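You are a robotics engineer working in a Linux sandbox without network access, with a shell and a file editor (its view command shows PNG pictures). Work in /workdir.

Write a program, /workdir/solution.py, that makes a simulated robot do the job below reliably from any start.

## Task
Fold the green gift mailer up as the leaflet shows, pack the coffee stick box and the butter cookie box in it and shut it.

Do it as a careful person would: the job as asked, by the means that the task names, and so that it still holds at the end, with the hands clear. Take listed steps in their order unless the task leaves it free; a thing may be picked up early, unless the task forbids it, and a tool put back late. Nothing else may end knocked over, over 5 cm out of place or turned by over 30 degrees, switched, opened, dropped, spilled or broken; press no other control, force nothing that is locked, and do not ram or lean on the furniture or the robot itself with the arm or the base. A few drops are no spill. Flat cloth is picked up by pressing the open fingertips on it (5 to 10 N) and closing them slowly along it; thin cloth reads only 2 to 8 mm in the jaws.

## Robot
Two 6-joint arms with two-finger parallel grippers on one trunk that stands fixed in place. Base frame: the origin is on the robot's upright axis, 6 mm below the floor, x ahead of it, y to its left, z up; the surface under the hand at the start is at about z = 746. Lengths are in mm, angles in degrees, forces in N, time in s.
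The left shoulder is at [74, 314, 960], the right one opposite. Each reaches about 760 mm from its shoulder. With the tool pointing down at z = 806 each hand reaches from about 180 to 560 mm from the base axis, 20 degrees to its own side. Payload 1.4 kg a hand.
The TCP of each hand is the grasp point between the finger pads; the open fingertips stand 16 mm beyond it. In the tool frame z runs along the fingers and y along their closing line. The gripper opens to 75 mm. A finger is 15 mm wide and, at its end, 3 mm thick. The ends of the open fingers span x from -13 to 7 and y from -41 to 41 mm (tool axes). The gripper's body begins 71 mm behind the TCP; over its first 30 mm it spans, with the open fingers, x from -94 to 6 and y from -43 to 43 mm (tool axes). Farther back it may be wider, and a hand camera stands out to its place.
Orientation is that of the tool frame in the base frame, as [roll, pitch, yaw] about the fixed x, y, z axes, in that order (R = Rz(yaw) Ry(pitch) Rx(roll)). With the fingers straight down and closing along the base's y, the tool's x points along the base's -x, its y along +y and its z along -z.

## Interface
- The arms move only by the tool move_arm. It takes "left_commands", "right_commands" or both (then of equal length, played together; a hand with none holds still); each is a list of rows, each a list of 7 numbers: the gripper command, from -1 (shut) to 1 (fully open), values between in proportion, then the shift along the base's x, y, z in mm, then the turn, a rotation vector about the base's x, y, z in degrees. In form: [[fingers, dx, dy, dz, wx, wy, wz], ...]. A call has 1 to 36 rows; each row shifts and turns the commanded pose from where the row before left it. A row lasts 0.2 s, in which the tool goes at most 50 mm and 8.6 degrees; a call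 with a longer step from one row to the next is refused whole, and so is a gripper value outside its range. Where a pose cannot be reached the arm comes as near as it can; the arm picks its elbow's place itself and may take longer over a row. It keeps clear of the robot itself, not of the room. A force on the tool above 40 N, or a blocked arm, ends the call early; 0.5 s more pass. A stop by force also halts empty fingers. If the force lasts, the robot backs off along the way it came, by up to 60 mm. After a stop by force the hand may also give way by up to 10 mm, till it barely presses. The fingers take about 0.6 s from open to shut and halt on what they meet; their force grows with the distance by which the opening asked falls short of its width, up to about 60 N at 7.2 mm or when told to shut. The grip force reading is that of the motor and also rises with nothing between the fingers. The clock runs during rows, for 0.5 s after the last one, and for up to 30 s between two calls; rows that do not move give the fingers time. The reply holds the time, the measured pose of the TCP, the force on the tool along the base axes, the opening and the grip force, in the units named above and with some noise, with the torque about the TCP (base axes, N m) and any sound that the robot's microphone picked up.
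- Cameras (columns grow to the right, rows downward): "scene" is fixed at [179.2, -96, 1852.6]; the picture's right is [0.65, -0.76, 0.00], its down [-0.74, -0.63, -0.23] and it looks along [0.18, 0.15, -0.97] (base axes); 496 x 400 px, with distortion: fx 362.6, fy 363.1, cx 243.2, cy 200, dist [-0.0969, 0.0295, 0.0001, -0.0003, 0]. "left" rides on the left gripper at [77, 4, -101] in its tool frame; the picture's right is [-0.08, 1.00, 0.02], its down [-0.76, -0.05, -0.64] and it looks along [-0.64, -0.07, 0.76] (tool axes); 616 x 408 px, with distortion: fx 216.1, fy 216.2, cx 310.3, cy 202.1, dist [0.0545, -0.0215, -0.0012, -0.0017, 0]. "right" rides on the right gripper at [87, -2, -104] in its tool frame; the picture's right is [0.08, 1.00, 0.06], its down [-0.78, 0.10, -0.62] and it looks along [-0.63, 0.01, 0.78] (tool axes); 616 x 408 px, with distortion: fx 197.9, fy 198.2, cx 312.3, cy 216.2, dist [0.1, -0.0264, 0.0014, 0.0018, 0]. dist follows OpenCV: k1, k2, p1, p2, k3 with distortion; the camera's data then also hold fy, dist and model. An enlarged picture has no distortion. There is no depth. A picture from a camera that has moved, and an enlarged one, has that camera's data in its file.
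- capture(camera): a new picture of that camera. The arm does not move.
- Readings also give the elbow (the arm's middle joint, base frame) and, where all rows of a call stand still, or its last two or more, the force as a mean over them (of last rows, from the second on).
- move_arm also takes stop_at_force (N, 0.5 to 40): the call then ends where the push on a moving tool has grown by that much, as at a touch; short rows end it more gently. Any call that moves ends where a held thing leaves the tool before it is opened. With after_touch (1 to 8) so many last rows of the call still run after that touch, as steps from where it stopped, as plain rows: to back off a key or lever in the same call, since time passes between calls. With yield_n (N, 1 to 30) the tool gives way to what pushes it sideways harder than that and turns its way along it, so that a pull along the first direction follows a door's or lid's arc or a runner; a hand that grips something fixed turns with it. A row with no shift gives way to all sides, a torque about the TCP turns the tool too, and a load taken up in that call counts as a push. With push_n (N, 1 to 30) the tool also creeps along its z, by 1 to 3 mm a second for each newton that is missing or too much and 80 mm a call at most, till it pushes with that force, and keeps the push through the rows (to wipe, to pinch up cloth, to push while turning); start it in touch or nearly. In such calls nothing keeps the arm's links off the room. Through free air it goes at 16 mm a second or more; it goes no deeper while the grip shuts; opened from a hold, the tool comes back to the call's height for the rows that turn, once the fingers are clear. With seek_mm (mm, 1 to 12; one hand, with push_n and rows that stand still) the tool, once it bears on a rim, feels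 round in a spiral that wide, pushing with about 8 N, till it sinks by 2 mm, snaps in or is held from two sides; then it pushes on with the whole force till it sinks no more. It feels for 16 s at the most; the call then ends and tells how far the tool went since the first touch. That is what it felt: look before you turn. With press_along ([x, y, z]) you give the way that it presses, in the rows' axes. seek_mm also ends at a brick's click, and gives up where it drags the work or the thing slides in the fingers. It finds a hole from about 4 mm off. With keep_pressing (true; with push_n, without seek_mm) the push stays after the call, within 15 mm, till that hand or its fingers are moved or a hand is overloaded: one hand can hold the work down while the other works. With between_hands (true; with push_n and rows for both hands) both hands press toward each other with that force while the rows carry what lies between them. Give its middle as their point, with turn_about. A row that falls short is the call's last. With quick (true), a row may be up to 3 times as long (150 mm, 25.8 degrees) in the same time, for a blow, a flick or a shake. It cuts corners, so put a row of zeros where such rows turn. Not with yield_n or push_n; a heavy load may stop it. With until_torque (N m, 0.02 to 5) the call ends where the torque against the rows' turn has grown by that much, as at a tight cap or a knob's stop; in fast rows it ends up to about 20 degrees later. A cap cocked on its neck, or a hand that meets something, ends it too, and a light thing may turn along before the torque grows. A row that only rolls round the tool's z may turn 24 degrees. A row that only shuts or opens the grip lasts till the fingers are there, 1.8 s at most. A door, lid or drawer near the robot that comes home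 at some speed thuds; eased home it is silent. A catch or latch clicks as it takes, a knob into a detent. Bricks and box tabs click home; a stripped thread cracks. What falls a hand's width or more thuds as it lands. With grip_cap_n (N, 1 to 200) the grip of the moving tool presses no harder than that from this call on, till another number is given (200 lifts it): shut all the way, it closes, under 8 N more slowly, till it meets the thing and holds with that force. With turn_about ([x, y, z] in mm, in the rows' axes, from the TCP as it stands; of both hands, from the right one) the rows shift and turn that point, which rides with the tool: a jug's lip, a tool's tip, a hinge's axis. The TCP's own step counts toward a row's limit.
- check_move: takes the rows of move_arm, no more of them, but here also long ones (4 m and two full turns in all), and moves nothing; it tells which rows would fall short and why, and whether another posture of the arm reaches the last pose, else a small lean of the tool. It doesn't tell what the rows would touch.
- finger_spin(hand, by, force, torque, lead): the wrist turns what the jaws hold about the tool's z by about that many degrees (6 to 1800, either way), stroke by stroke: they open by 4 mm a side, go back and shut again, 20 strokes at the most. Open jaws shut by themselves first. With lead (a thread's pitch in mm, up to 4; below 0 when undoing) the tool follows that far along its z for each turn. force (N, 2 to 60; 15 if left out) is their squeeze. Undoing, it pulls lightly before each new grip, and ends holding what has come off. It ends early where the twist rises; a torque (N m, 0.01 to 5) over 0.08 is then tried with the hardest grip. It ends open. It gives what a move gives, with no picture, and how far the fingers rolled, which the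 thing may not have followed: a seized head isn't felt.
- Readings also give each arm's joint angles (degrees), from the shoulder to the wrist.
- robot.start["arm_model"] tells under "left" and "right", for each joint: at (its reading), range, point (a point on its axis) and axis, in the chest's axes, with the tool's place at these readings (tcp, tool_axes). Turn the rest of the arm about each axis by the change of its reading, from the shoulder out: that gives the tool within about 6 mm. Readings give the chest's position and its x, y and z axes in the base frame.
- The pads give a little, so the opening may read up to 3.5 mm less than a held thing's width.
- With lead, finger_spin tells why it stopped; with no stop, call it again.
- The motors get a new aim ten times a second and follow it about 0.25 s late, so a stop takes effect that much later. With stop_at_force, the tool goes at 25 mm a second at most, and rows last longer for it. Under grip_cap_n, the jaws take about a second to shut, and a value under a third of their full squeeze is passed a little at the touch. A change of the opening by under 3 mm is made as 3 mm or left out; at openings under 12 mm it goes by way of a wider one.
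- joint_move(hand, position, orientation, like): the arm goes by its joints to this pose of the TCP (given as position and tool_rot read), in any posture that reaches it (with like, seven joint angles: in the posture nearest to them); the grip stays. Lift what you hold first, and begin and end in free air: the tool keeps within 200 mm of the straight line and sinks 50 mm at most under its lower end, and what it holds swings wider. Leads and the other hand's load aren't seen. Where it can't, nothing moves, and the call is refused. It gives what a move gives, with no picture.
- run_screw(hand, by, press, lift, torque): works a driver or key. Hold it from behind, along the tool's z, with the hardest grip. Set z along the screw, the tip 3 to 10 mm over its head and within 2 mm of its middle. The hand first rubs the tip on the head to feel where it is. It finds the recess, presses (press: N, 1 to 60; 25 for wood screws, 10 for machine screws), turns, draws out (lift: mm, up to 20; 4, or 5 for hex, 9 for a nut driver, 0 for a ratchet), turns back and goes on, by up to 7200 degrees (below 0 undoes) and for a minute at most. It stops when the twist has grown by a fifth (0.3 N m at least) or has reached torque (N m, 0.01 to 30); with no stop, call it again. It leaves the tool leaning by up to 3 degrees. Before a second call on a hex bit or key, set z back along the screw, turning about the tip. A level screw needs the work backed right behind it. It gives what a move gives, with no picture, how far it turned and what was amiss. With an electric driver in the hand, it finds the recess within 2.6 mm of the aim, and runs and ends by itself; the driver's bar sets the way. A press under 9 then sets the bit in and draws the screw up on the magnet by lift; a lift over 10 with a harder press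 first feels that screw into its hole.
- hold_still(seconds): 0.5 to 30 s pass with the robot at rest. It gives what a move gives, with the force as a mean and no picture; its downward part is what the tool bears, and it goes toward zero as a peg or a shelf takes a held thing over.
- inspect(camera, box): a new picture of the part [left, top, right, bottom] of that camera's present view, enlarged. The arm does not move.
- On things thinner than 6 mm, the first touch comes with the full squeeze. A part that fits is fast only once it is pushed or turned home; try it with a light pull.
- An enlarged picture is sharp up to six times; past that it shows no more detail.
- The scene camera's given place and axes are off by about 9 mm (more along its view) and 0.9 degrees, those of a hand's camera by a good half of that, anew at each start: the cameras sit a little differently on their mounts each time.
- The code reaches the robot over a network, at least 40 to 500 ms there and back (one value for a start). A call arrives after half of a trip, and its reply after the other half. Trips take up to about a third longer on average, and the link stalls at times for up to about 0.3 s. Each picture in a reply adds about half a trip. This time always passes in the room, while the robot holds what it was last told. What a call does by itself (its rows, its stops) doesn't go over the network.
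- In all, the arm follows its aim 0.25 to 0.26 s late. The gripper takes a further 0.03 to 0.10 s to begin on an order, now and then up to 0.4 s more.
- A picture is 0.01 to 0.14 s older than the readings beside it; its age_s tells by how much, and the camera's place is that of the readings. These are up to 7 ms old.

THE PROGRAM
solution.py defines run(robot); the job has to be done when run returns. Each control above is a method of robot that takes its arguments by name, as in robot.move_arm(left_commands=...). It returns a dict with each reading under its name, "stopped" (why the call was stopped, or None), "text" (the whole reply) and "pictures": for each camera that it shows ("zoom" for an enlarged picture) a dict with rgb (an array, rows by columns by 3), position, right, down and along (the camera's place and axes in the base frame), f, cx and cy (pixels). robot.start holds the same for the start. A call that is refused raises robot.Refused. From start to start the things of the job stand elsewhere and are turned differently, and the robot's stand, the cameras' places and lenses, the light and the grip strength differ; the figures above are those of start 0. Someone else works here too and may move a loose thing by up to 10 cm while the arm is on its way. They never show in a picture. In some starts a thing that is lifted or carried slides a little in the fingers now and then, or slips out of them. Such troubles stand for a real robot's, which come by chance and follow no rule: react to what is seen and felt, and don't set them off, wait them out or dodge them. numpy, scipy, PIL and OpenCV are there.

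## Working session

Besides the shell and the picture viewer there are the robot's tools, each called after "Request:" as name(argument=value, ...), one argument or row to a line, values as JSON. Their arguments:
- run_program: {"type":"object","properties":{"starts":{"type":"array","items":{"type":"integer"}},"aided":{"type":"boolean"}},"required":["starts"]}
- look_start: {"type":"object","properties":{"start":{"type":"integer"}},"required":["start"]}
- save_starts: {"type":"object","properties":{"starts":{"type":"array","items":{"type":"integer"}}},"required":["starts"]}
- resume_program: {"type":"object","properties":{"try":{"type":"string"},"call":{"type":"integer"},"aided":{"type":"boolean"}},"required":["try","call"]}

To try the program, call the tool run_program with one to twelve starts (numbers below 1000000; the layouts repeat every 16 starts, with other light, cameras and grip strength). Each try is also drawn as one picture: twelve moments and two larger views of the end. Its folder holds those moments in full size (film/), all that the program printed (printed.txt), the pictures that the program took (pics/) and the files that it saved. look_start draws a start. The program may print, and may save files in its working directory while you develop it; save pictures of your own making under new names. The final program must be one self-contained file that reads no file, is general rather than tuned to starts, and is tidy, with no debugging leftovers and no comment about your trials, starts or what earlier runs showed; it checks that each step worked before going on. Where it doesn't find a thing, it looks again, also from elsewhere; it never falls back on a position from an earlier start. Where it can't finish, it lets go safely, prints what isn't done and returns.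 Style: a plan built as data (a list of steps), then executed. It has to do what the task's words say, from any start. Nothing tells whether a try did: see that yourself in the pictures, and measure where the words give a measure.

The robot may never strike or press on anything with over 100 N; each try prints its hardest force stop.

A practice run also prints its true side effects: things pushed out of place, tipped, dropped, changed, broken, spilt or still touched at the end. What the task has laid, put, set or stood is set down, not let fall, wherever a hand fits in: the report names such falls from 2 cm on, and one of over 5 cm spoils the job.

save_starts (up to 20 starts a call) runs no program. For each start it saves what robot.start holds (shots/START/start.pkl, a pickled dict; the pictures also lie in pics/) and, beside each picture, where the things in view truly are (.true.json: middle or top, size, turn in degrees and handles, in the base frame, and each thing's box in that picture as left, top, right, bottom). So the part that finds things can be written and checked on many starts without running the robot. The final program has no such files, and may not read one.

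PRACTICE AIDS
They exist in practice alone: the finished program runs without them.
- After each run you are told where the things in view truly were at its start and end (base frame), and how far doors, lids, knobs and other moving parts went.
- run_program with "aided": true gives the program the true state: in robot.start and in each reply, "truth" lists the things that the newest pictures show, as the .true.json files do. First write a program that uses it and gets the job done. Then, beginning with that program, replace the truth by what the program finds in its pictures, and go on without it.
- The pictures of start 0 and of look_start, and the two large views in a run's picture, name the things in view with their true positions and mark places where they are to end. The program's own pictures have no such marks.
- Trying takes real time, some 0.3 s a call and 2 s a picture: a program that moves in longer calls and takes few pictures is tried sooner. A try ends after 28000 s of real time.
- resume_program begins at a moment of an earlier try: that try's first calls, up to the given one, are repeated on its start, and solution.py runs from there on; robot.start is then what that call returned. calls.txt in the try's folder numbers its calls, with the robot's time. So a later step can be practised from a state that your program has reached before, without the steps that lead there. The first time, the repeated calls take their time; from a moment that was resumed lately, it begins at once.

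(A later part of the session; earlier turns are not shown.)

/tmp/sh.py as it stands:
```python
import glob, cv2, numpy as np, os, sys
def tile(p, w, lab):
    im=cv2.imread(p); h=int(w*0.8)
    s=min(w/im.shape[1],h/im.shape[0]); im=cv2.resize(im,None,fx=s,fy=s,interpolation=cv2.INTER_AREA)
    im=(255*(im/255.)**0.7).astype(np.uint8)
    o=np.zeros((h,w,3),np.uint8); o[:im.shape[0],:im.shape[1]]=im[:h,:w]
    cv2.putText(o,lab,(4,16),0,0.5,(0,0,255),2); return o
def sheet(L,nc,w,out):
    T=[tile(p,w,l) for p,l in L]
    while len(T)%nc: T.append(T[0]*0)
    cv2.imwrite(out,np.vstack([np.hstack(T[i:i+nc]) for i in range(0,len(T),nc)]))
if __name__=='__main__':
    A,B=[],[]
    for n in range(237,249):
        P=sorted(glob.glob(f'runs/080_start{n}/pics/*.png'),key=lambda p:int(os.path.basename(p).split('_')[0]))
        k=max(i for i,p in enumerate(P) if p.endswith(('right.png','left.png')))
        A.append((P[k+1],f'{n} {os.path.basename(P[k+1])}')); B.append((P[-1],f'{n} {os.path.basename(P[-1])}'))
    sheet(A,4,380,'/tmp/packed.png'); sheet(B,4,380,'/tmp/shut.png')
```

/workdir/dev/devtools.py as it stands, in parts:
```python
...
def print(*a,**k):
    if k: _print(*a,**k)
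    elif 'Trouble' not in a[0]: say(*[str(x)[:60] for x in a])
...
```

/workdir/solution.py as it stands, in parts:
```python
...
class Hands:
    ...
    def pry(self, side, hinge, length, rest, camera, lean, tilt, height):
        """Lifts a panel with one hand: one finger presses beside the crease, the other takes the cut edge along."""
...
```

View /tmp/packed.png

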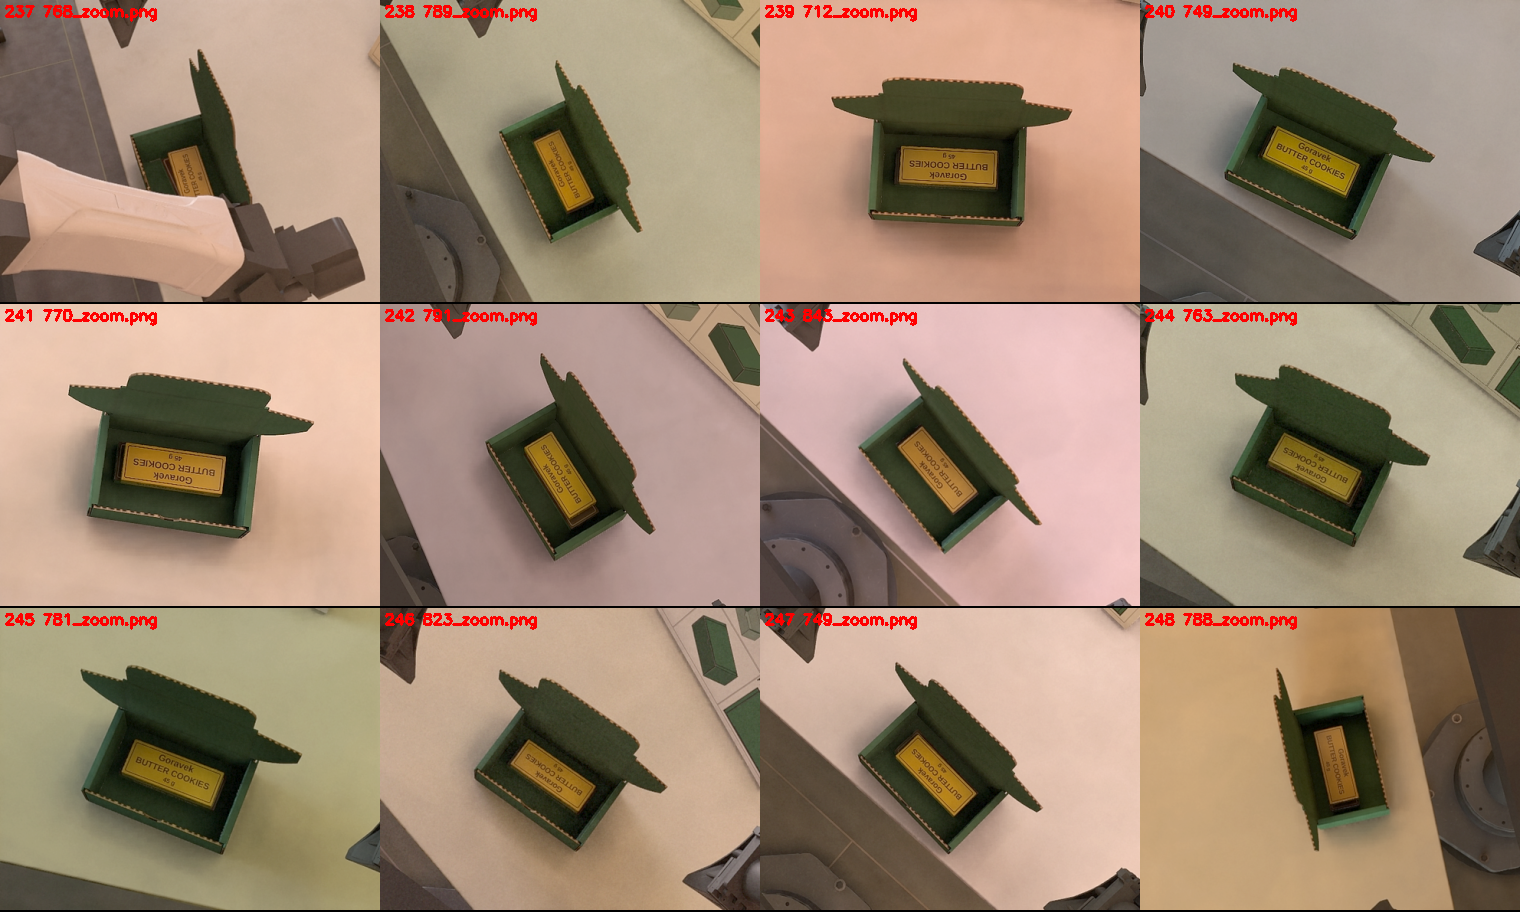

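View /tmp/shut.png

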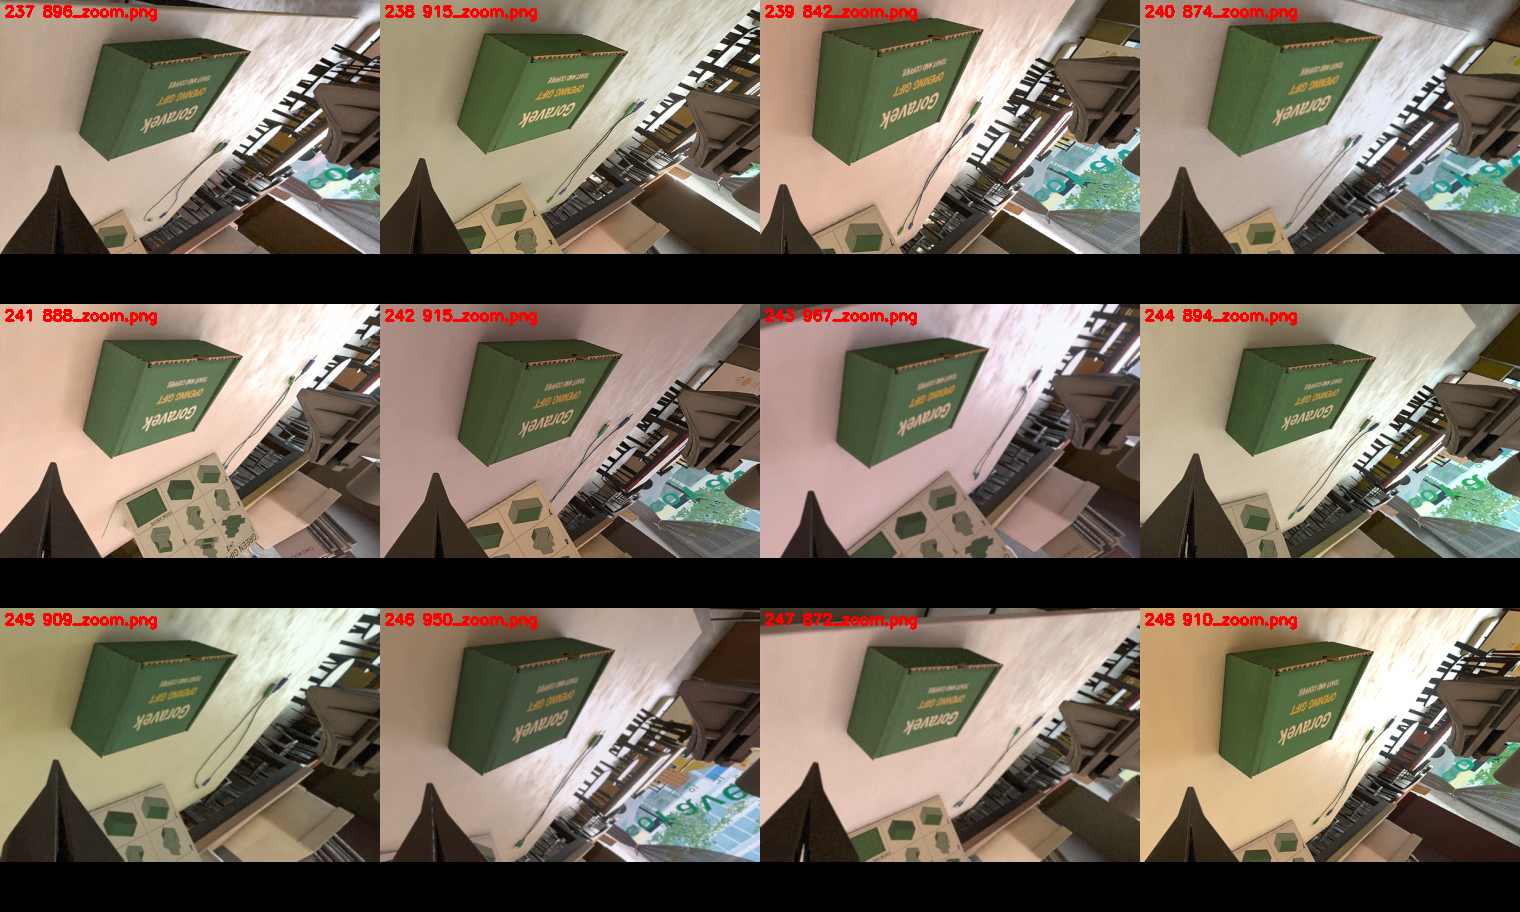

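```bash
cd /workdir && grep -n "^class \|^def \|    def " solution.py | awk -F'def |class ' '{printf "%s%s | ", $1,$2}' | sed 's/ \+/ /g' | cut -c1-9000
```

```text
18:vec(*v): | 22:sin(degrees): | 26:cos(degrees): | 30:unit(v): | 35:cross(a, b): | 39:turn(v): | 44:turn_of(R): | 49:pose(R=None, p=(0, 0, 0)): | 57:inv(T): | 61:apply(T, points): | 65:about(point, axis, degrees): | 71:axes(z, x): | 78:heading(T): | 82:spaced(low, high, step): | 86:block(xs, ys, zs): | 90:Chain: | 95: __init__(self, start, side): | 105: forward(self, q): | 114: jacobian(self, q): | 119: solve(self, goal, q): | 142:Panel: | 145: __init__(self, parent, pivot, axis, outline, creases): | 161:make_panels(): | 162: both(half): | 174: add(name, parent, crease, outline, creases): | 192:frames(place, angles): | 201:ancestors(name): | 205:hidden(eye, points, owner, placed): | 217:corners_of(placed): | 221:hand_pieces(opening): | 225: level(z, x, thickness): | 239:sample(image, pixels, how=cv2.INTER_LINEAR): | 244:disc(radius): | 248:fill(mask, corners): | 253:greenness(rgb): | 258:View: | 261: __init__(self, picture): | 274: lens(self, q): | 285: project(self, points): | 288: rays(self, pixels): | 294: inside(self, pixels, margin=2): | 297: shows(self, pixels): | 300: block(self, pieces, margin): | 309: from_above(self, image, height, low, high, cell): | 315: find_card(self, middle): | 330: silhouette(self, placed): | 339:edge_matches(view, placed, reach, names=PANELS): | 391:nudged(T, twist): | 396:slid(T, x=0.0, y=0.0, yaw=0.0): | 400:twist_between(a, b): | 404:twist_rows(points, origin, gradient): | 408:robust_step(J, r, scale, spread, back): | 418:fit_camera(view, placed, spread, reaches=(30, 20, 12, 8, 5, 3, 3)): | 430:climb(worth, start, steps): | 446:Sighting: | 449: __init__(self, views, place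, angles): | 454: cover(self, place, angles): | 461: search(self, unsure, far): | 463: worth(place): | 474: scan(self, name, low, high): | 478: worth(angle): | 485: refine(self, reaches, unsure=(), names=PANELS): | 515: measure(self, unsure, far=False): | 536:Trouble(Exception): | 540:carried(R, offset): | 548:between(a, b, share): | 554:rows_needed(a, b, speed, spin=7.0): | 559:Station: | 562: __init__(self, T, gap=None, force=(0, 0, 0), point=TIP): | 566: toward(self, goal, share): | 572: path_to(self, goal, count): | 575: raised(self, level): | 578: rows_to(self, goal, speed): | 584:Arm: | 589: __init__(self, start, side): | 598: aim(self): | 601: update(self, reply): | 602: get(name): | 609: terms(self, q): | 620: learn(self): | 633: tool(self): | 636: order_for(self, station, q): | 651: rows(self, path): | 662: advance(self, rows, station, short): | 670: compliance(self): | 676: reaches(self, T, margin=3): | 681: inward(self, point): | 685: above(self, station, level, q): | 695: route(self, goal, level): | 710: pieces(self, tool): | 723:Body: | 726: __init__(self, robot): | 732: play(self, paths, most=None, **options): | 743: call(self, paths, options): | 771: wait(self, seconds): | 774: take(self, reply): | 779: move(self, speed=20.0, squeeze=None, **ways): | 789: travel(self, level, **goals): | 801: settle(self, *sides, within=0.8, tries=3): | 816: view(self, camera, points=None): | 836:clears_robot(T, margin): | 842:other(side): | 846:sign(side): | 850:tip_at(point, z=-Z, x=-X, tip=TIP): | 862:best_cover(votes, outlines, cell, yaws): | 879:spot_blank(view): | 886:fit_to_blank(view, place): | 894:find_fingertip(view, tip, root, contrast): | 912:agreeing(rays): | 917:place_eye(body, side, retries): | 943:parked(body, side): | 945: shown(T): | 953:overlooking(side,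 out, forward): | 958:looking_poses(arm, place, count, seed): | 988:calibrate(body, side, place, count, retries): | 1014:Carton: | 1017: __init__(self, name, size, colour): | 1022: lose(self): | 1026: corners(self, place, margin=0.0): | 1029: rim(self, place): | 1032: grips(self): | 1037: outline_fit(self, views, place): | 1055: fit(self, views, place, heights=(0,)): | 1057: worth(tried): | 1069: top(self, view, place, margin=-2): | 1077: match(self, view, place): | 1079: likeness(tried): | 1088: brownness(self, views, place): | 1099: outline_map(self, edges, yaw, cell): | 1109: find(self, views, table, others, retries): | 1131:edge_map(views, height, cell): | 1142:Table: | 1146: __init__(self, views, place, cartons): | 1166: distances(self, free): | 1169: cells(self, points): | 1172: drawn(self, outlines): | 1178: lack(self, points, wanted, room=None): | 1182: crowding(self, place): | 1188: work_place(self, wanted): | 1190: worth(tried): | 1198: way(self, place, goal): | 1206: apart_from(self, way, angles, things): | 1220:attitude(camera, lean=0.0, toward=X, tilt=0.0): | 1225:finger(R, toward, gap): | 1230:springs_to(angle): | 1235:Hinge: | 1238: __init__(self, origin, out, up): | 1241: along(self, angle): | 1244: ahead(self, angle): | 1247: point(self, angle, radius, behind=HALF): | 1251:Hands: | 1254: __init__(self, robot): | 1259: at(self, point, R, gap=None, force=(0, 0, 0), tip=CORNER): | 1263: tip(self, side, tip=CORNER): | 1266: hinge(self, name, x=0.0, y=0.0): | 1272: move(self, side, stations, speed=20.0, **options): | 1275: reach(self, side, station, height): | 1280: aside(self, *sides, height=100, shift=(0, 0, 0)): | 1287: wide(self, side, T): | 1292: skirt(self, side, station, height): | 1302: clears_mailer(self, T): | 1309: look(self, busy=None): | 1326: hold(self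, side, point, height, R=None): | 1333: push(self, side, station, speed): | 1339: let_go(self, *sides, gap=None, rise=30): | 1348: follow(self, side, path, speed=9.0, more=0.5): | 1363: pinch(self, side, panel, grip, height, approach=45, thickness=2 * HALF): | 1375: pinching(self, side, angles, press=0.0, on=(0, 0)): | 1381: bend(self, side, goals, press, on): | 1390: slide(self, place): | 1395: dragging(self, side, point, lean, force=(0, 0, 0)): | 1401: drag(self, press, lean, **ways): | 1403: station(side, k, rise, force=(0, 0, 0)): | 1406: lag(side, k): | 1422: pry(self, side, hinge, length, rest, camera, lean, tilt, height): | 1429: station(angle, rise, force=0.0, share=0.0, asked=gap, width=gap): | 1441: fold_over(self, side, hinge, length, rest, goal, camera, lean, tilt, most): | 1446: place(angle, back=0.0): | 1450: way(angle): | 1463: pinch_front_ear(self, side): | 1467: possible(grip, angle): | 1475: roll_front_ear(self, side): | 1486: holds_back(self, side): | 1489: raise_back(self, last, distance): | 1511: square_ear(self, side): | 1521: curl(self, side, lean): | 1528: step(wall, curl, tilt, gap, overlap=17): | 1557: note_rolled(self, side): | 1562: seat(self, side): | 1568: pinch(gap, squeeze, press, tilt=0): | 1590: press_wall(self, side): | 1595: hold_wall(self, side): | 1604: hold_tuck(self, side): | 1609: swing_wing(self, side, most): | 1614: step(angle): | 1628: roll_tuck(self, side): | 1637: draw_lid(self, side): | 1641: spot(panel, x, lid, tuck): | 1644: draw(lid, tuck): | 1650: press(lid, tilt, gap, tucking): | 1673:Job(Hands): | 1676: __init__(self, robot): | 1682: overviews(self): | 1694: find_blank(self): | 1708: learn_eye(self, side): | 1711: learn_arm(self, side, count): | 1717: table_views(self): | 1725: besides(self, carton): | 1729: search(self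, carton, views): | 1732: survey(self): | 1743: in_place(self, slack=1): | 1748: place_blank(self, see): | 1757: place_tray(self, slack, busy=None): | 1771: in_tray(self, carton): | 1774: find_carton(self, carton): | 1784: room_for(self, carton): | 1789: draw_near(self, carton): | 1795: stroke(way): | 1799: cost(way): | 1811: approach(self, side, T): | 1815: possible(self, side, T): | 1818: grips_for(self, carton): | 1823: choose_grip(self, carton, places): | 1829: see_carton(self, carton): | 1839: pick_up(self, carton, grip): | 1851: take(self, carton, T, gap): | 1860: check_load(self): | 1867: set_down(self, T, height): | 1876: clear_way(self, name): | 1885: cost(place): | 1901: pry_back_ear(self, side): | 1909: pry_front(self): | 1916: fold_front(self): | 1924: fold_front_ear(self, side): | 1932: fold_back_ear(self, side): | 1941: right_front(self): | 1951: rolled(self, side): | 1954: fold_side(self, side): | 1977: bed(self, carton): | 1982: tilted(self, place): | 1986: above(self, carton, out, gap=None): | 1991: pack(self, name): | 2013: centre(self, carton): | 2029: fold_wing(self, side): | 2043: fold_tuck(self): | 2055: shut(self): | 2065: free_hands(self, sides): | 2073: withdraw(self): | 2078: recover(self): | 2112:attempt(job, action, *arguments): | 2121:execute(job, steps): | 2137:run(robot): | 
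```

```bash
cd /workdir && python3 - <<'E'
for n in range(237,249):
    L=[l.split() for l in open(f'runs/080_start{n}/calls.txt')]
    L=[(int(a[0]),float(a[1]),a[3][0]) for a in L]
    # groups of inspects
    G=[i for i in range(1,len(L)-1) if L[i][2]=='i' and L[i+1][2]!='i']
    print(n,end=' ')
    for g in G[-5:-1]:
        print(L[g][0],[round(L[j][1]-L[j-1][1],1) for j in range(g+1,g+6)],end=' ')
    print()
E
```

```text
237 715 [4.6, 0.9, 1.5, 0.9, 0.9] 746 [1.4, 2.3, 4.5, 4.6, 0.9] 782 [2.2, 1.0, 0.8, 0.9, 1.1] 800 [4.7, 0.9, 0.9, 0.9, 0.9] 
238 738 [4.5, 0.8, 0.9, 0.8, 1.4] 769 [1.2, 2.6, 4.5, 4.2, 0.9] 802 [2.2, 0.8, 0.8, 0.9, 1.0] 820 [4.5, 0.8, 0.8, 0.8, 0.8] 
239 663 [4.5, 0.8, 0.7, 0.8, 1.4] 696 [1.2, 2.4, 4.4, 4.4, 0.8] 731 [2.0, 0.8, 0.8, 0.7, 1.0] 749 [4.4, 0.8, 0.8, 0.8, 0.7] 
240 697 [4.5, 0.9, 0.8, 0.9, 1.5] 727 [1.4, 2.9, 4.5, 4.3, 0.8] 760 [2.2, 0.8, 0.8, 0.9, 1.0] 778 [4.5, 1.0, 0.8, 0.8, 1.1] 
241 720 [4.8, 1.0, 1.4, 2.0, 1.1] 746 [1.3, 2.3, 4.5, 4.4, 0.9] 778 [2.3, 0.9, 0.9, 1.1, 1.1] 795 [4.6, 0.9, 1.1, 0.8, 0.9] 
242 737 [4.8, 1.1, 1.6, 1.1, 1.1] 766 [1.7, 2.5, 4.7, 4.5, 1.1] 802 [2.6, 1.0, 1.1, 1.2, 1.4] 819 [4.9, 1.1, 1.0, 1.1, 1.1] 
243 792 [4.5, 0.9, 0.8, 0.8, 1.4] 824 [1.1, 2.3, 4.4, 4.3, 0.8] 855 [2.2, 0.8, 0.8, 0.8, 1.0] 873 [4.5, 0.8, 0.9, 0.8, 1.0] 
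244 708 [4.9, 1.1, 1.1, 1.7, 1.1] 740 [1.5, 2.7, 4.7, 4.6, 1.1] 776 [2.6, 1.1, 1.0, 1.4, 1.2] 793 [4.9, 1.1, 1.1, 1.0, 1.1] 
245 731 [4.4, 0.8, 0.7, 0.8, 1.3] 762 [1.1, 2.4, 4.3, 4.3, 0.7] 796 [2.1, 0.8, 0.7, 0.8, 0.9] 814 [4.5, 0.8, 0.7, 0.8, 0.8] 
246 770 [4.8, 1.0, 1.7, 1.1, 1.1] 801 [1.4, 2.8, 4.7, 4.5, 1.0] 834 [2.5, 1.0, 1.0, 1.0, 1.3] 852 [4.9, 1.0, 1.0, 1.1, 1.0] 
247 698 [4.9, 1.0, 1.7, 1.0, 1.9] 727 [1.5, 3.1, 4.7, 4.5, 1.1] 761 [2.6, 1.1, 1.1, 1.0, 1.3] 779 [4.9, 1.0, 1.1, 1.0, 1.3] 
248 736 [4.7, 1.6, 0.9, 1.0, 0.9] 766 [1.4, 2.4, 4.6, 4.4, 1.0] 797 [2.4, 0.9, 1.0, 0.9, 1.2] 815 [4.7, 1.0, 0.9, 1.0, 1.0] 
```

```bash
cd /workdir && sed -n '723,834p;1272,1392p' solution.py
```

```text
class Body:
    """Both arms and the cameras."""

    def __init__(self, robot):
        self.robot = robot
        self.arms = {side: Arm(robot.start, side) for side in SIDES}
        self.cameras = {name: View(robot.start["pictures"][name]) for name in (*SIDES, "scene")}
        self.clicks = 0

    def play(self, paths, most=None, **options):
        """Plays, for each hand named, a list of stations, one for each row.

        A hand that pushes gets nowhere, so its rows go in calls too short to count as blocked."""
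        count = max(len(path) for path in paths.values())
        paths = {side: path + path[-1:] * (count - len(path)) for side, path in paths.items()}
        most = most or (2 if any(station.push.any() for path in paths.values() for station in path) else 36)
        first = 0
        while first < count:
            first += self.call({side: path[first:first + most] for side, path in paths.items()}, options)

    def call(self, paths, options):
        """Makes one call and tells how many of its rows are done.

        A stop drops what both hands were told. A row that falls short by only a little counts as done."""
        rows = {side: self.arms[side].rows(path) for side, path in paths.items()}
        reply = self.robot.move_arm(**{f"{side}_commands": rows[side] for side in paths}, **options)
        self.take(reply)
        why = reply["stopped"] or next((f"{key}: {text}" for key, text in reply.items() if "out of reach" in key), "")
        ended, short = re.search(r"row (\d+)", why), re.search(r"(\w+) hand.*short by ([\d.]+)", why)
        for side, path in paths.items():
            done = int(ended[1]) if ended else len(path)
            self.arms[side].advance(rows[side][:done], path[:done][-1], float(short[2]) if short and short[1] == side else 0)
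        if reply["stopped"]:
            idle = {side: [arm.station] for side, arm in self.arms.items() if side not in paths}
            for arm in self.arms.values():
                arm.sent, arm.station = arm.reading, Station(arm.tool, arm.station.gap)
            if "held thing left" in why:
                if idle:
                    self.move(**idle)
                return done - 1
        elif short:
            self.arms[short[1]].fell_short = True
            if float(short[2]) < 15:
                return done
        if why:
            raise Trouble(f"a move ended early: {why}")
        return done

    def wait(self, seconds):
        self.take(self.robot.hold_still(seconds=seconds))

    def take(self, reply):
        self.clicks += reply.get("heard", "").count("click")
        for arm in self.arms.values():
            arm.update(reply)

    def move(self, speed=20.0, squeeze=None, **ways):
        """Takes the hands named through their stations together, at up to `speed` mm a row."""
        paths = {side: [self.arms[side].station] for side in ways}
        for k in range(max(len(way) for way in ways.values())):
            goals = {side: way[min(k, len(way) - 1)] for side, way in ways.items()}
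            count = max(paths[side][-1].rows_to(goal, speed) for side, goal in goals.items())
            for side, goal in goals.items():
                paths[side] += paths[side][-1].path_to(goal, count)
        self.play({side: path[1:] for side, path in paths.items()}, **({"grip_cap_n": squeeze} if squeeze else {}))

    def travel(self, level, **goals):
        """Takes free hands up till their fingertips are at a level, over to their stations and down.

        Where a free hand comes to rest tells what a row that fell short has made of its command."""
        paths = {side: self.arms[side].route(goal, level) for side, goal in goals.items()}
        for side in goals:
            self.arms[side].trim = np.zeros(6)
        self.play(paths)
        for arm in (self.arms[side] for side in goals):
            if arm.fell_short:
                arm.sent, arm.fell_short = arm.reading, False

    def settle(self, *sides, within=0.8, tries=3):
        """Trims the commands of hands in free air till they stand where they are aimed."""
        for _ in range(tries):
            sides = [side for side in sides
                     if np.abs(apply(self.arms[side].tool, TIP) - apply(self.arms[side].aim, TIP)).max() > within]
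            if not sides:
                return
            for side in sides:
                arm = self.arms[side]
                J = arm.chain.jacobian(arm.q)[1] * vec(1, 1, 1, 0.7, 0.7, 0.7)[:, None]
                off = twist_between(arm.tool, arm.aim) * vec(1, 1, 1, 0.7, 0.7, 0.7)
                step = np.linalg.solve(J.T @ J + 0.1 * np.eye(6), J.T @ off)
                arm.trim = np.clip(arm.trim + 0.85 * step, -2.5, 2.5)
            self.move(**{side: [self.arms[side].station] for side in sides})

    def view(self, camera, points=None):
        """A new picture, enlarged to show just these points if any are given."""
        whole, own = self.cameras[camera], self.arms.get(camera)
        if own:
            whole.place = own.tool @ own.eye
        if points is None:
            view = View(self.robot.capture(camera=camera)["pictures"][camera])
        else:
            pixels = whole.project(points)
            low = np.clip(pixels.min(0) - 28, 0, whole.size - 56)
            box = [*low.tolist(), *np.clip(pixels.max(0) + 28, low + 56, whole.size).tolist()]
            view = View(self.robot.inspect(camera=camera, box=[round(v) for v in box])["pictures"]["zoom"])
        view.place = whole.place
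        view.block([apply(own.tool, piece) for piece in hand_pieces(own.opening)] if own else [SHOULDER_BEAM], 5)
        for arm in self.arms.values():
            if arm is not own:
                view.block(arm.pieces(arm.tool), 5)
        return view

    def move(self, side, stations, speed=20.0, **options):
        self.body.move(speed, **options, **{side: stations})

    def reach(self, side, station, height):
        """Takes a free hand over the given height to a station."""
        self.body.travel(self.place[2, 3] + height, **{side: station})
        self.body.settle(side)

    def aside(self, *sides, height=100, shift=(0, 0, 0)):
        """Takes hands to where they look at the mailer from its sides, not both along the plane of its front wall."""
        x = {"left": -80 if "front" in self.unsure else -25, "right": -25}
        self.body.travel(self.place[2, 3] + height, **{
            side: self.at((vec(x[side], 215, 120) + shift) * (1, sign(side), 1), attitude(-X, 8, sign(side) * Y, 33), 0)
            for side in sides})

    def wide(self, side, T):
        """A pose moved out to the hand's own side, so far that the hand can turn without meeting the upright lid."""
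        lacking = (self.angles["back"] > 45) * max(ROUND_LID - sign(side) * apply(inv(self.place) @ T, TIP)[1], 0)
        return pose(p=sign(side) * lacking * self.place[:3, 1]) @ T

    def skirt(self, side, station, height):
        """Takes a hand over the given height and round the upright lid to a station."""
        level = self.place[2, 3] + height
        if self.angles["back"] > 45:
            start, over = self.body.arms[side].station.raised(level), station.raised(level)
            self.move(side, [start, Station(self.wide(side, start.T))], 30)
            self.body.travel(level, **{side: Station(self.wide(side, over.T), station.gap)})
            self.move(side, [over, station], 30)
        self.reach(side, station, height)

    def clears_mailer(self, T):
        """Whether the open hand keeps off the mailer's raised parts with the tool at this pose."""
        points = np.vstack([apply(P, PANELS[name].points) for name, P in frames(self.place, self.angles).items()])
        points = apply(inv(T), points[points[:, 2] > self.place[2, 3] + 10])
        return not any(((points > piece.min(0) - 10) & (points < piece.max(0) + 10)).all(1).any()
                       for piece in hand_pieces(WIDE) + CAMERA_PIECES)

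    def look(self, busy=None):
        """Measures where the mailer lies, and the creases that may have changed, with all cameras that are free."""
        free = [side for side in SIDES if side not in (busy, *self.holding, *self.pinched)]
        for shift in ((0, 0, 0), (-30, 50, 50), (20, 90, 20)):
            if free:
                self.aside(*free, shift=shift)
            outline = corners_of(frames(self.place, self.angles))
            views = [self.body.view(camera, None if any(shift) else outline).find_card(self.place[:3, 3])
                     for camera in ("scene", *free)]
            for far in (False, True):
                sighting = Sighting(views, self.place, self.angles)
                share = sighting.measure(self.unsure, far)
                if share > 0.42:
                    self.place, self.angles, self.unsure = sighting.place, sighting.angles, {}
                    return True
        raise Trouble("the mailer cannot be made out")

    def hold(self, side, point, height, R=None):
        """Presses the mailer onto the table, the hand tilted out of the other one's way."""
        point, R = vec(*point, HALF)[:3], attitude(-X, 0, sign(side) * Y, 36) if R is None else R
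        self.reach(side, self.at(point + 7 * Z, R, 0, tip=TIP), height)
        self.holding[side] = self.at(point - 2 * Z, R, 0, -HOLD * Z, TIP)
        self.move(side, [self.at(point - 2 * Z, R, tip=TIP), self.holding[side]], 5)

    def push(self, side, station, speed):
        """Moves a hand that pushes on the mailer. If the other one holds it down, that one leans against the push."""
        held = self.holding.get(other(side))
        brace = {other(side): [Station(held.T, None, held.push[:3] - vec(0.6, 0.6, 0) * station.push[:3])]} if held else {}
        self.body.move(speed, **{side: [station]}, **brace)

    def let_go(self, *sides, gap=None, rise=30):
        """Ends the hands' push, opens them and draws them back along their fingers."""
        tools = {side: self.body.arms[side].tool for side in sides}
        for side in sides:
            self.holding.pop(side, None)
            self.pinched.pop(side, None)
        self.body.move(**{side: [Station(T)] for side, T in tools.items()})
        self.body.move(12, **{side: [Station(T, gap), Station(T @ pose(p=-Z * rise))] for side, T in tools.items()})

    def follow(self, side, path, speed=9.0, more=0.5):
        """Pushes along a path of (point, axes, opening, tip, way, expected force, other forces), harder where the hand lags."""
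        arm = self.body.arms[side]
        for point, R, gap, tip, way, force, *besides in path:
            for _ in range(3):
                self.push(side, self.at(point, R, gap, max(force + more, 0) * way + sum(besides), tip), speed)
                push, off = self.place[:3, :3] @ way, point - self.tip(side, tip)
                lag = off @ way
                if np.linalg.norm(off - min(lag, 0) * way) > 30:
                    raise Trouble(f"the {side} hand is off its path")
                more = float(np.clip(more + 0.7 * lag / (push @ arm.compliance() @ push), -min(force, 3), 4))
                if lag < 6 or more == 4:
                    break
        return more

    def pinch(self, side, panel, grip, height, approach=45, thickness=2 * HALF):
        """Takes a panel by its faces. `grip` is the tool's pose on the flat blank."""
        T = frames(self.place, self.angles)[panel] @ grip
        self.reach(side, Station(T @ pose(p=-approach * Z), 30), height)
        self.move(side, [Station(T, 30)], 15)
        self.body.settle(side)
        self.move(side, [Station(T, 0)] * 3, squeeze=60)
        self.body.wait(0.5)
        self.pinched[side] = (panel, grip)
        if not 0.27 * thickness < self.body.arms[side].opening < thickness + 3:
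            raise Trouble(f"the {side} hand missed the {panel}")

    def pinching(self, side, angles, press=0.0, on=(0, 0)):
        """The station of a pinching hand for these angles, as it presses a point of the floor onto the table."""
        panel, grip = self.pinched[side]
        T = frames(self.place, angles)[panel] @ grip
        return Station(T, 0, -press * Z, apply(inv(T) @ self.place, (*on, 0)))

    def bend(self, side, goals, press, on):
        """Takes the pinched panel along as creases turn to their goals."""
        count = max(math.ceil(sum(abs(goal - self.angles[name]) for name, goal in goals.items()) / 6), 1)
        path = [self.pinching(side, {n: a + (goals.get(n, a) - a) * k / count for n, a in self.angles.items()}, press, on)
                for k in range(count + 1)]
        self.move(side, path[:1])
        self.body.play({side: path[1:]}, 36)
        self.angles.update(goals)

    def slide(self, place):
        """Takes the mailer over the table to a pose, with the hands that pinch it."""
        self.place = place
```

```bash
cd /workdir && sed -n '1419,1602p;1743,1770p;1901,1976p;2065,2085p' solution.py
```

```text
                break
        self.let_go(*ways)

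    def pry(self, side, hinge, length, rest, camera, lean, tilt, height):
        """Lifts a panel with one hand: one finger presses beside the crease, the other takes the cut edge along."""
        span = length * cos(rest) + HALF * sin(rest)
        gap = min(WIDE, span + 20)
        heel = hinge.origin + (span + 3.4 - gap) * hinge.out + HALF * Z
        squeeze, press = ((13, 17), (17, 22))[self.retries % 2]

        def station(angle, rise, force=0.0, share=0.0, asked=gap, width=gap):
            R = attitude(camera, lean, -hinge.out, angle)
            tip = finger(R, -hinge.out, width)
            return Station(self.at(heel + rise * Z, R, tip=tip).T, asked, -force * Z, tip * vec(1, 1 - 2 * share, 1))

        self.reach(side, station(-4.5, 8), height)
        self.move(side, [station(-4.5, 0), station(-3.5, -1, press, 0.25)], 4)
        self.move(side, [station(-3.5, -1, press, 0.15, span - 6, gap - 5)] * 2, squeeze=squeeze)
        self.body.wait(0.5)
        self.body.play({side: [station(a, -1, press, -0.1, span - 6, gap - 5 - a / 10) for a in np.linspace(1, tilt, 5)]}, 36)
        self.move(side, [station(tilt, -1, 5), station(tilt, 0), station(tilt - 10, 15)])

    def fold_over(self, side, hinge, length, rest, goal, camera, lean, tilt, most):
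        """Gets the shut fingers behind a raised edge and folds its panel so far over that it springs back upright."""
        R = attitude(camera, lean, hinge.out, tilt)
        tip = finger(R, -hinge.out, 2.2)

        def place(angle, back=0.0):
            point = hinge.point(angle, length) + back * hinge.out - 15 * hinge.along(max(angle, 79.5 - tilt))
            return vec(*point[:2], max(point[2], 2))

        def way(angle):
            """The push is aimed inward where the hand may jump ahead, and no steeper than the panel gets."""
            return hinge.ahead(np.interp(angle, (0, 50, 70, 105, 130, 150), (0, 50, 85, 117, 130, 150)))

        self.reach(side, self.at(place(rest, 9 + 15 * sin(10 + tilt)), R, 0, tip=tip), 80)
        self.follow(side, [(place(a), R, 0, tip, way(a), most * (a - rest) / (goal - rest)) for a in spaced(rest, goal, 14)])
        self.body.wait(3)
        self.move(side, [self.at(place(goal - 4), R, tip=tip)])
        self.move(side, [self.at(place(a), R, tip=tip) for a in (140, 125, 105, 85, 70)], 12)
        self.let_go(side, rise=45)
        self.aside(side)
        self.let_go(other(side), rise=45)

    def pinch_front_ear(self, side):
        """Takes a front ear from above, and tells how far the wrist can roll with it."""
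        s, ear = sign(side), f"{side} front ear"

        def possible(grip, angle):
            return self.body.arms[side].reaches(frames(self.place, {"front": 84, ear: angle})[ear] @ grip)

        grips = [tip_at((-54 - 28, s * (85 + 38), 0), X, way * Y) for way in (-s, s)]
        grip = grips[0] if possible(grips[0], self.angles[ear]) else grips[1]
        self.pinch(side, ear, grip, 80)
        return max((angle for angle in range(42, 163, 4) if possible(grip, angle)), default=self.angles[ear])

    def roll_front_ear(self, side):
        """Rolls the hand with a pinched front ear, so far that the ear springs back to a right angle."""
        ear, on = f"{side} front ear", (-50, sign(side) * 55)
        most = self.pinch_front_ear(side)
        self.bend(side, {"front": 80}, 8, on)
        self.bend(side, {ear: most}, 8, on)
        self.body.wait(3)
        self.bend(side, {ear: 0.58 * most}, 8, on)
        self.bend(side, {"front": 91}, 4, on)
        self.let_go(side, gap=30, rise=55)

    def holds_back(self, side):
        return side in self.pinched and self.pinched[side][0] == f"{side} back ear" and self.body.arms[side].opening > 0.8

    def raise_back(self, last, distance):
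        """Raises the back wall hand over hand by its standing ears. The hand `last` is left holding it.

        Once the lid is off the table, both hands slide the mailer out to at least this distance from the robot."""
        for side, lean, goal in ((last, 24, 27), (other(last), 19, 60), (last, 20, 87)):
            s, ear, lean = sign(side), f"{side} back ear", lean - self.angles["back"]
            if self.angles["back"] < goal - 5:
                self.unsure = {"back": (0, 96), "lid": (-3, 9), ear: (60, 108)}
                if not self.holds_back(side):
                    grip = tip_at((54 + 28, s * (85 + 30), 0), vec(sin(lean), -s * cos(lean), 0), -X, (-3, 0, 5))
                    self.pinch(side, ear, grip, 90)
                self.bend(side, {ear: 70}, 6, (45, s * 70))
                if other(side) in self.pinched:
                    if side == last and self.place[0, 3] < distance - 8:
                        self.slide(slid(self.place, distance - self.place[0, 3]))
                    self.let_go(other(side), gap=30, rise=60)
                    self.angles[f"{other(side)} back ear"] = 86.0
                self.bend(side, {"back": goal}, 8, (45, s * 70))
                self.unsure = {"back": (goal - 15, goal + 8), "lid": (-3, 9), f"{other(side)} back ear": (69, 99)}
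                self.look()
                self.pinched[side] = (ear, inv(frames(self.place, self.angles)[ear]) @ self.body.arms[side].aim)

    def square_ear(self, side):
        """Pushes a back ear in over the floor, where its lower edge does not hold the side flap down."""
        s, ear = sign(side), self.hinge(f"{side} back ear", x=54 + 30)
        R = attitude(-X, 40, s * Y, 25)
        before, square = (self.at(ear.point(90, 42) + s * out * Y, R, 0, tip=finger(R, -s * Y, 2.2)) for out in (30, 0))
        self.reach(side, before, 90)
        self.move(side, [square], 8)
        self.body.settle(side, within=1.5)
        self.move(side, [before])

    def curl(self, side, lean):
        """Curls a side flap up and over the ears with one finger, while the other one pushes its outer wall upright.

        The other hand rocks the mailer to let the fingers under the flap. The lean keeps the hand off the lid's wing."""
        s = sign(side)
        outer = Hinge((-18, s * 88, 0), s * Y, Z)

        def step(wall, curl, tilt, gap, overlap=17):
            whole = wall + curl
            crease = outer.point(wall, 63.2, 0) + 6.9 * outer.along(wall + curl / 2)
            point = crease + 60 * outer.along(whole) - 2.5 * outer.ahead(whole) - overlap * outer.along(max(whole, 79.5 - tilt))
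            R = attitude(-X, np.interp(whole, (60, 148), (24, lean)), s * Y, tilt)
            force = np.interp(whole, (0, 100, 124, 138, 185, 240), (0, 1.2, 1.6, 2.2, 2.0, 4))
            return vec(*point[:2], max(point[2], 2)), R, gap, finger(R, -s * Y, gap), outer.ahead(min(whole, 180)), force

        holder, on = other(side), (20, -s * 50)
        level = self.pinching(holder, self.angles)
        rest = vec(self.angles[f"{side} outer"], self.angles[f"{side} top"] + self.angles[f"{side} inner"])
        raised = vec(88, 36) + vec(-8, 32) * np.clip((rest[1] - 8) / 40, 0, 1)
        if 2 * rest[0] + rest[1] < 22:
            rocked = about(apply(self.place, (0, -s * 89.5, -HALF)), self.place[:3, 0], s * 6.5) @ level.T
            self.move(holder, [level, Station(rocked)], 10)
            rest = vec(7, 8)
        path = [step(wall, curl, 40, np.interp(wall + curl, (57, 99), (0, 74)), np.interp(wall + curl, (15, 62), (17, 22)))
                for wall, curl in (rest + (raised - rest) * k for k in (0, *np.linspace(0.1, 1, 8)))]
        path += [(*step(*row), -s * 1.5 * Y) for row in (
            (*(raised + (90, 62)) / 2, 40, 62, 21), (90, 62, 40, 48, 21), (90, 72, 38, 46, 21), (90, 82, 32, 46, 20),
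            (90, 93, 25, 46, 19), (90, 105, 16, 45, 18), (90, 120, 9, 42, 17), (90, 135, 6, 38, 16), (90, 150, 5, 32, 15))]
        point, R, gap, tip = path[0][:4]
        self.reach(side, self.at(point + 25 * outer.along(max(rest.sum() - 90, 0)), R, gap, tip=tip), 90)
        more = self.follow(side, path[:1])
        self.holding[holder] = self.pinching(holder, self.angles, 12, on)
        self.move(holder, [level, self.holding[holder]], 10)
        self.body.clicks = 0
        self.follow(side, path[1:], 12, more)

    def note_rolled(self, side):
        """Notes that a side wall is rolled over, but may yet spring back."""
        self.angles.update({f"{side} {name}": angle for name, angle in DOUBLE_WALL.items()}, front=90.0, back=90.0)
        self.unsure = {f"{side} outer": (33, 96), f"{side} top": (36, 84), f"{side} inner": (57, 105)}

    def seat(self, side):
        """Squeezes the double wall, eases the grip and slides down it till both its tabs have clicked into their slots.

        Unless the other hand holds the back wall up, it makes room for the wrist."""
        s, arm = sign(side), self.body.arms[side]

        def pinch(gap, squeeze, press, tilt=0):
            R = attitude(-X, 23, s * Y, tilt)
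            station = self.at((-12, s * 90.6, 18), R, gap, -press * Z, finger(R, s * Y, 20 if tilt else 10))
            self.move(side, [station] * 2, 6, squeeze=squeeze)

        for tilt in (5, 8, 10):
            if arm.opening > 13:
                pinch(0, 60, 2, tilt)
        if other(side) in self.pinched and not self.holds_back(other(side)):
            self.let_go(other(side), gap=30, rise=60)
        for row in ((0, 60, 2), (0, 60, 2), (0, 15, 8), (0, 15, 16), (0, 11, 18), (0, 11, 0), (12.5, 60, 0)) * 3:
            pinch(*row)
            if not 6 < arm.opening < 17:
                raise Trouble(f"the {side} side wall did not roll over")
            self.note_rolled(side)
            if self.body.clicks >= 2:
                break
        pinch(0, 60, 4)
        self.pinched[side] = ("floor", inv(self.place) @ arm.aim)
        if self.body.clicks < 2:
            raise Trouble(f"the tabs of the {side} side wall did not click")

    def press_wall(self, side):
        """Presses on the top of a rolled side wall, to drive its tabs into their slots."""
        self.hold(side, (-5, sign(side) * 84, 65.3), 90, attitude(-X, 30, sign(side) * Y, 20))
        self.let_go(side)

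    def hold_wall(self, side):
        """Holds a locked side wall, and the tray by it, right where it stands."""
        R = attitude(-X, 23)
        grip = pose(R, vec(-12, sign(side) * 84.6, 24) - R @ CORNER)
        if side not in self.pinched:
            self.pinch(side, "floor", grip, 100, 55, 10)
        self.pinched[side] = ("floor", pose(p=(self.tip(side) - apply(grip, CORNER)) * (1, 0, 1)) @ grip)
        self.move(side, [self.pinching(side, self.angles)])
    def in_place(self, slack=1):
        """Whether the mailer lies at its goal. After several attempts, less will do."""
        off, slack = twist_between(self.place, self.goal), max(slack, self.retries / 2)
        return np.linalg.norm(off[:2] / (10, 14)) < slack and abs(off[5]) < 3 * slack

    def place_blank(self, see):
        """Slides the blank by its side flaps to where both arms work well."""
        if see(self) and not self.in_place():
            way = self.table.way(self.place, self.goal)
            self.drag(10, 5, **{side: [apply(T, (10, sign(side) * 185, HALF)) for T in way] for side in SIDES})
            self.place = self.goal
            return see(self) and self.in_place()
        return self.in_place()

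    def place_tray(self, slack, busy=None):
        """Sets the tray square before the robot, now that its lid takes no more room."""
        side = other(busy or "left")
        if not self.table.lack(apply(self.best, PANELS["floor"].outline), 15):
            self.goal = self.best
        if not self.in_place(slack):
            self.hold_wall(side)
            self.slide(self.goal)
            self.body.settle(side, within=2)
        if self.pinched:
            self.let_go(*self.pinched, gap=30, rise=60)
            self.look(busy)
        return self.in_place(slack)

    def pry_back_ear(self, side):
        ear = f"{side} back ear"
        if self.angles[ear] < 12:
            self.unsure = {ear: (0, 54)}
            self.pry(side, self.hinge(ear, x=76), 49.3, self.angles[ear], -X, 35, 42, 60)
            self.look()
        return self.angles[ear] >= 12

    def pry_front(self):
        if self.angles["front"] < 17:
            self.unsure = {"front": (0, 54)}
            self.pry("right", self.hinge("front", y=-28), 62.6, self.angles["front"], -Y, 25, 35, 45)
            self.look()
        return self.angles["front"] >= 17

    def fold_front(self):
        if self.angles["front"] < 82:
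            self.unsure = {"front": (0, 120), "left front ear": (-45, 0), "right front ear": (-45, 0)}
            self.hold("left", (28, -20), 40)
            self.fold_over("right", self.hinge("front", y=-28), 62.6, self.angles["front"], 167, -Y, 35, 10, 7)
            self.look()
        return self.angles["front"] >= 82

    def fold_front_ear(self, side):
        ear = f"{side} front ear"
        if self.angles[ear] < 75:
            self.unsure = {"front": (self.angles["front"] - 15, self.angles["front"] + 15), ear: (self.angles[ear] - 12, 120)}
            self.roll_front_ear(side)
            self.look()
        return self.angles[ear] >= 75

    def fold_back_ear(self, side):
        s, ear = sign(side), f"{side} back ear"
        if self.angles[ear] < 75:
            self.unsure = {ear: (0, 126)}
            self.hold(other(side), (40, -25 * s), 80, attitude(-s * Y, 30))
            self.fold_over(side, self.hinge(ear, x=76), 49.3, self.angles[ear], 156, -X, 12, 20, 3.5)
            self.look()
        return self.angles[ear] >= 75

    def right_front(self):
        """Draws a front wall that leans outward upright by its ear."""
        if self.angles["front"] < 82:
            self.unsure = {"front": (self.angles["front"] - 15, 96)}
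            self.pinch_front_ear("right")
            self.bend("right", {"front": 96}, 4, (-50, -55))
            self.let_go("right", gap=30, rise=55)
            self.look()
        return self.angles["front"] >= 78

    def rolled(self, side):
        return self.angles[f"{side} outer"] > 80

    def fold_side(self, side):
        """Raises a side wall, rolls it over the ears and locks it, while the other hand holds the mailer."""
        holder, (outer, top, inner) = other(side), (f"{side} {name}" for name in ("outer", "top", "inner"))
        if not self.rolled(side):
            if self.rolled(holder):
                self.hold_wall(holder)
            else:
                self.raise_back(holder, self.best[0, 3])
            self.unsure = {"back": (30, 96), outer: (0, 54), top: (0, 60), inner: (0, 72)}
            if self.angles[outer] < 15:
                self.square_ear(side)
            self.curl(side, 25 if self.rolled(holder) else 33)
            self.seat(side)
        self.note_rolled(side)
        if self.body.clicks < 2:
            self.press_wall(side)
            self.hold_wall(side)
            self.seat(side)
        if holder in self.pinched:
            self.let_go(holder, gap=30, rise=60)
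        self.unsure = {"lid": (-9, 15)}
        return self.look()

    def free_hands(self, sides):
        """Sets down what is carried, and lets go of the mailer; last with the hand that holds it."""
        if self.load:
            self.set_down(self.load[1], 90)
        for side in sorted(sides, key=lambda side: side in self.holding):
            if side in self.holding or side in self.pinched or self.tip(side)[2] < 100:
                self.let_go(side, gap=max(self.body.arms[side].opening + 8, 30 * (side in self.pinched)), rise=max(160 - self.tip(side)[2], 50))

    def withdraw(self):
        self.free_hands(SIDES)
        next(self.overviews())
        return True

    def recover(self):
        """Frees the hands and looks at the mailer. A raised back wall stays held, or the blank would tip over."""
        self.free_hands([side for side in SIDES if not self.holds_back(side)])
        if self.unsure:
            self.look()


Step = namedtuple("Step", "name action arguments tries")
```

```bash
cd /workdir && python3 - <<'E'
import sys; sys.path.insert(0,'/tmp')
from sh import sheet
d='runs/080_start238/pics/'
sheet([(d+f'{n}_zoom.png',str(n)) for n in (288,289,290,318,319,320)],3,420,'/tmp/pry.png')
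E
sed -n 1,16p solution.py; grep -n -i "open(\|pickle\|truth\|debug\|imwrite\|\.save(\|sleep\|TODO\|trial" solution.py; grep -n "print(" solution.py; cmp solution.py runs/080_start238/solution.py && echo "identical to the tested file"
```

```text
"""Folds the green gift mailer up, packs the coffee stick box and the butter cookie box in it and shuts it.

The arms are calibrated on the flat blank, a model of the mailer's panels is fitted to the pictures after each fold,
and `run` at the end of the file works through the plan, a list of steps that each have a check."""
import copy
import math
import re
from collections import namedtuple

import numpy as np
import cv2
from scipy.spatial.transform import Rotation as Rot

SIDES = ("left", "right")
X, Y, Z = np.eye(3)

2117:        print(f"Trouble: {trouble}")
2132:            print("Not done:", "; ".join(left.name for left in steps[k:]))
2134:    print("The mailer is folded, packed and shut.")
identical to the tested file
```

View /tmp/pry.png

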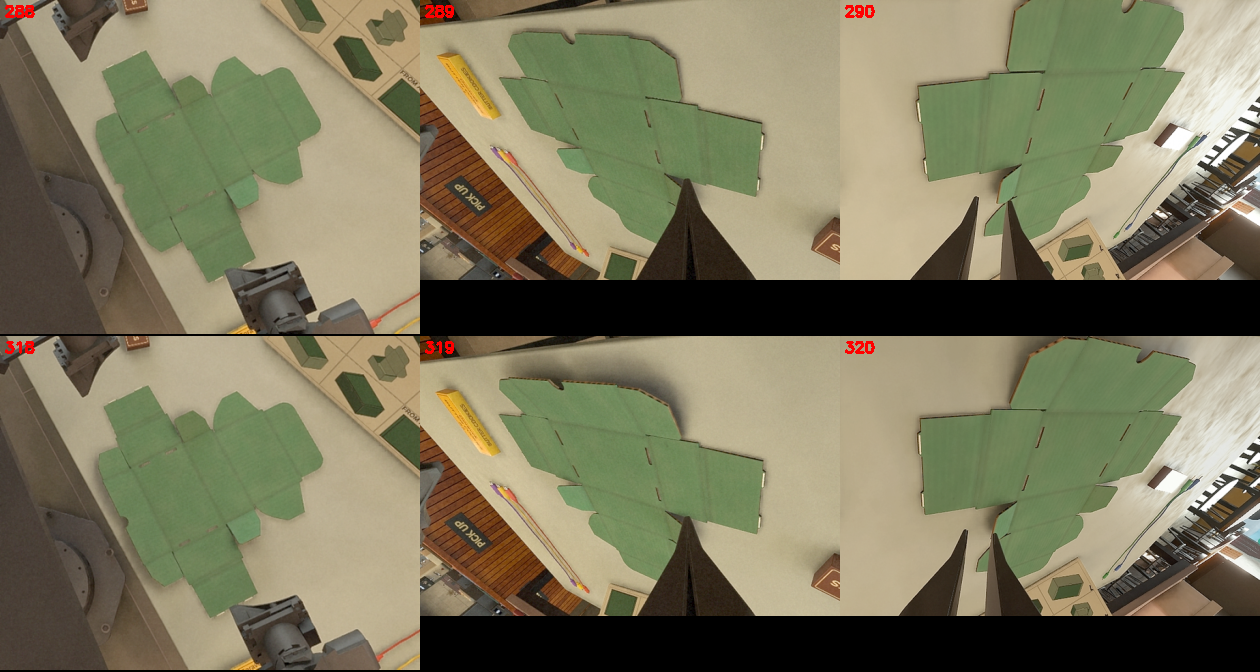

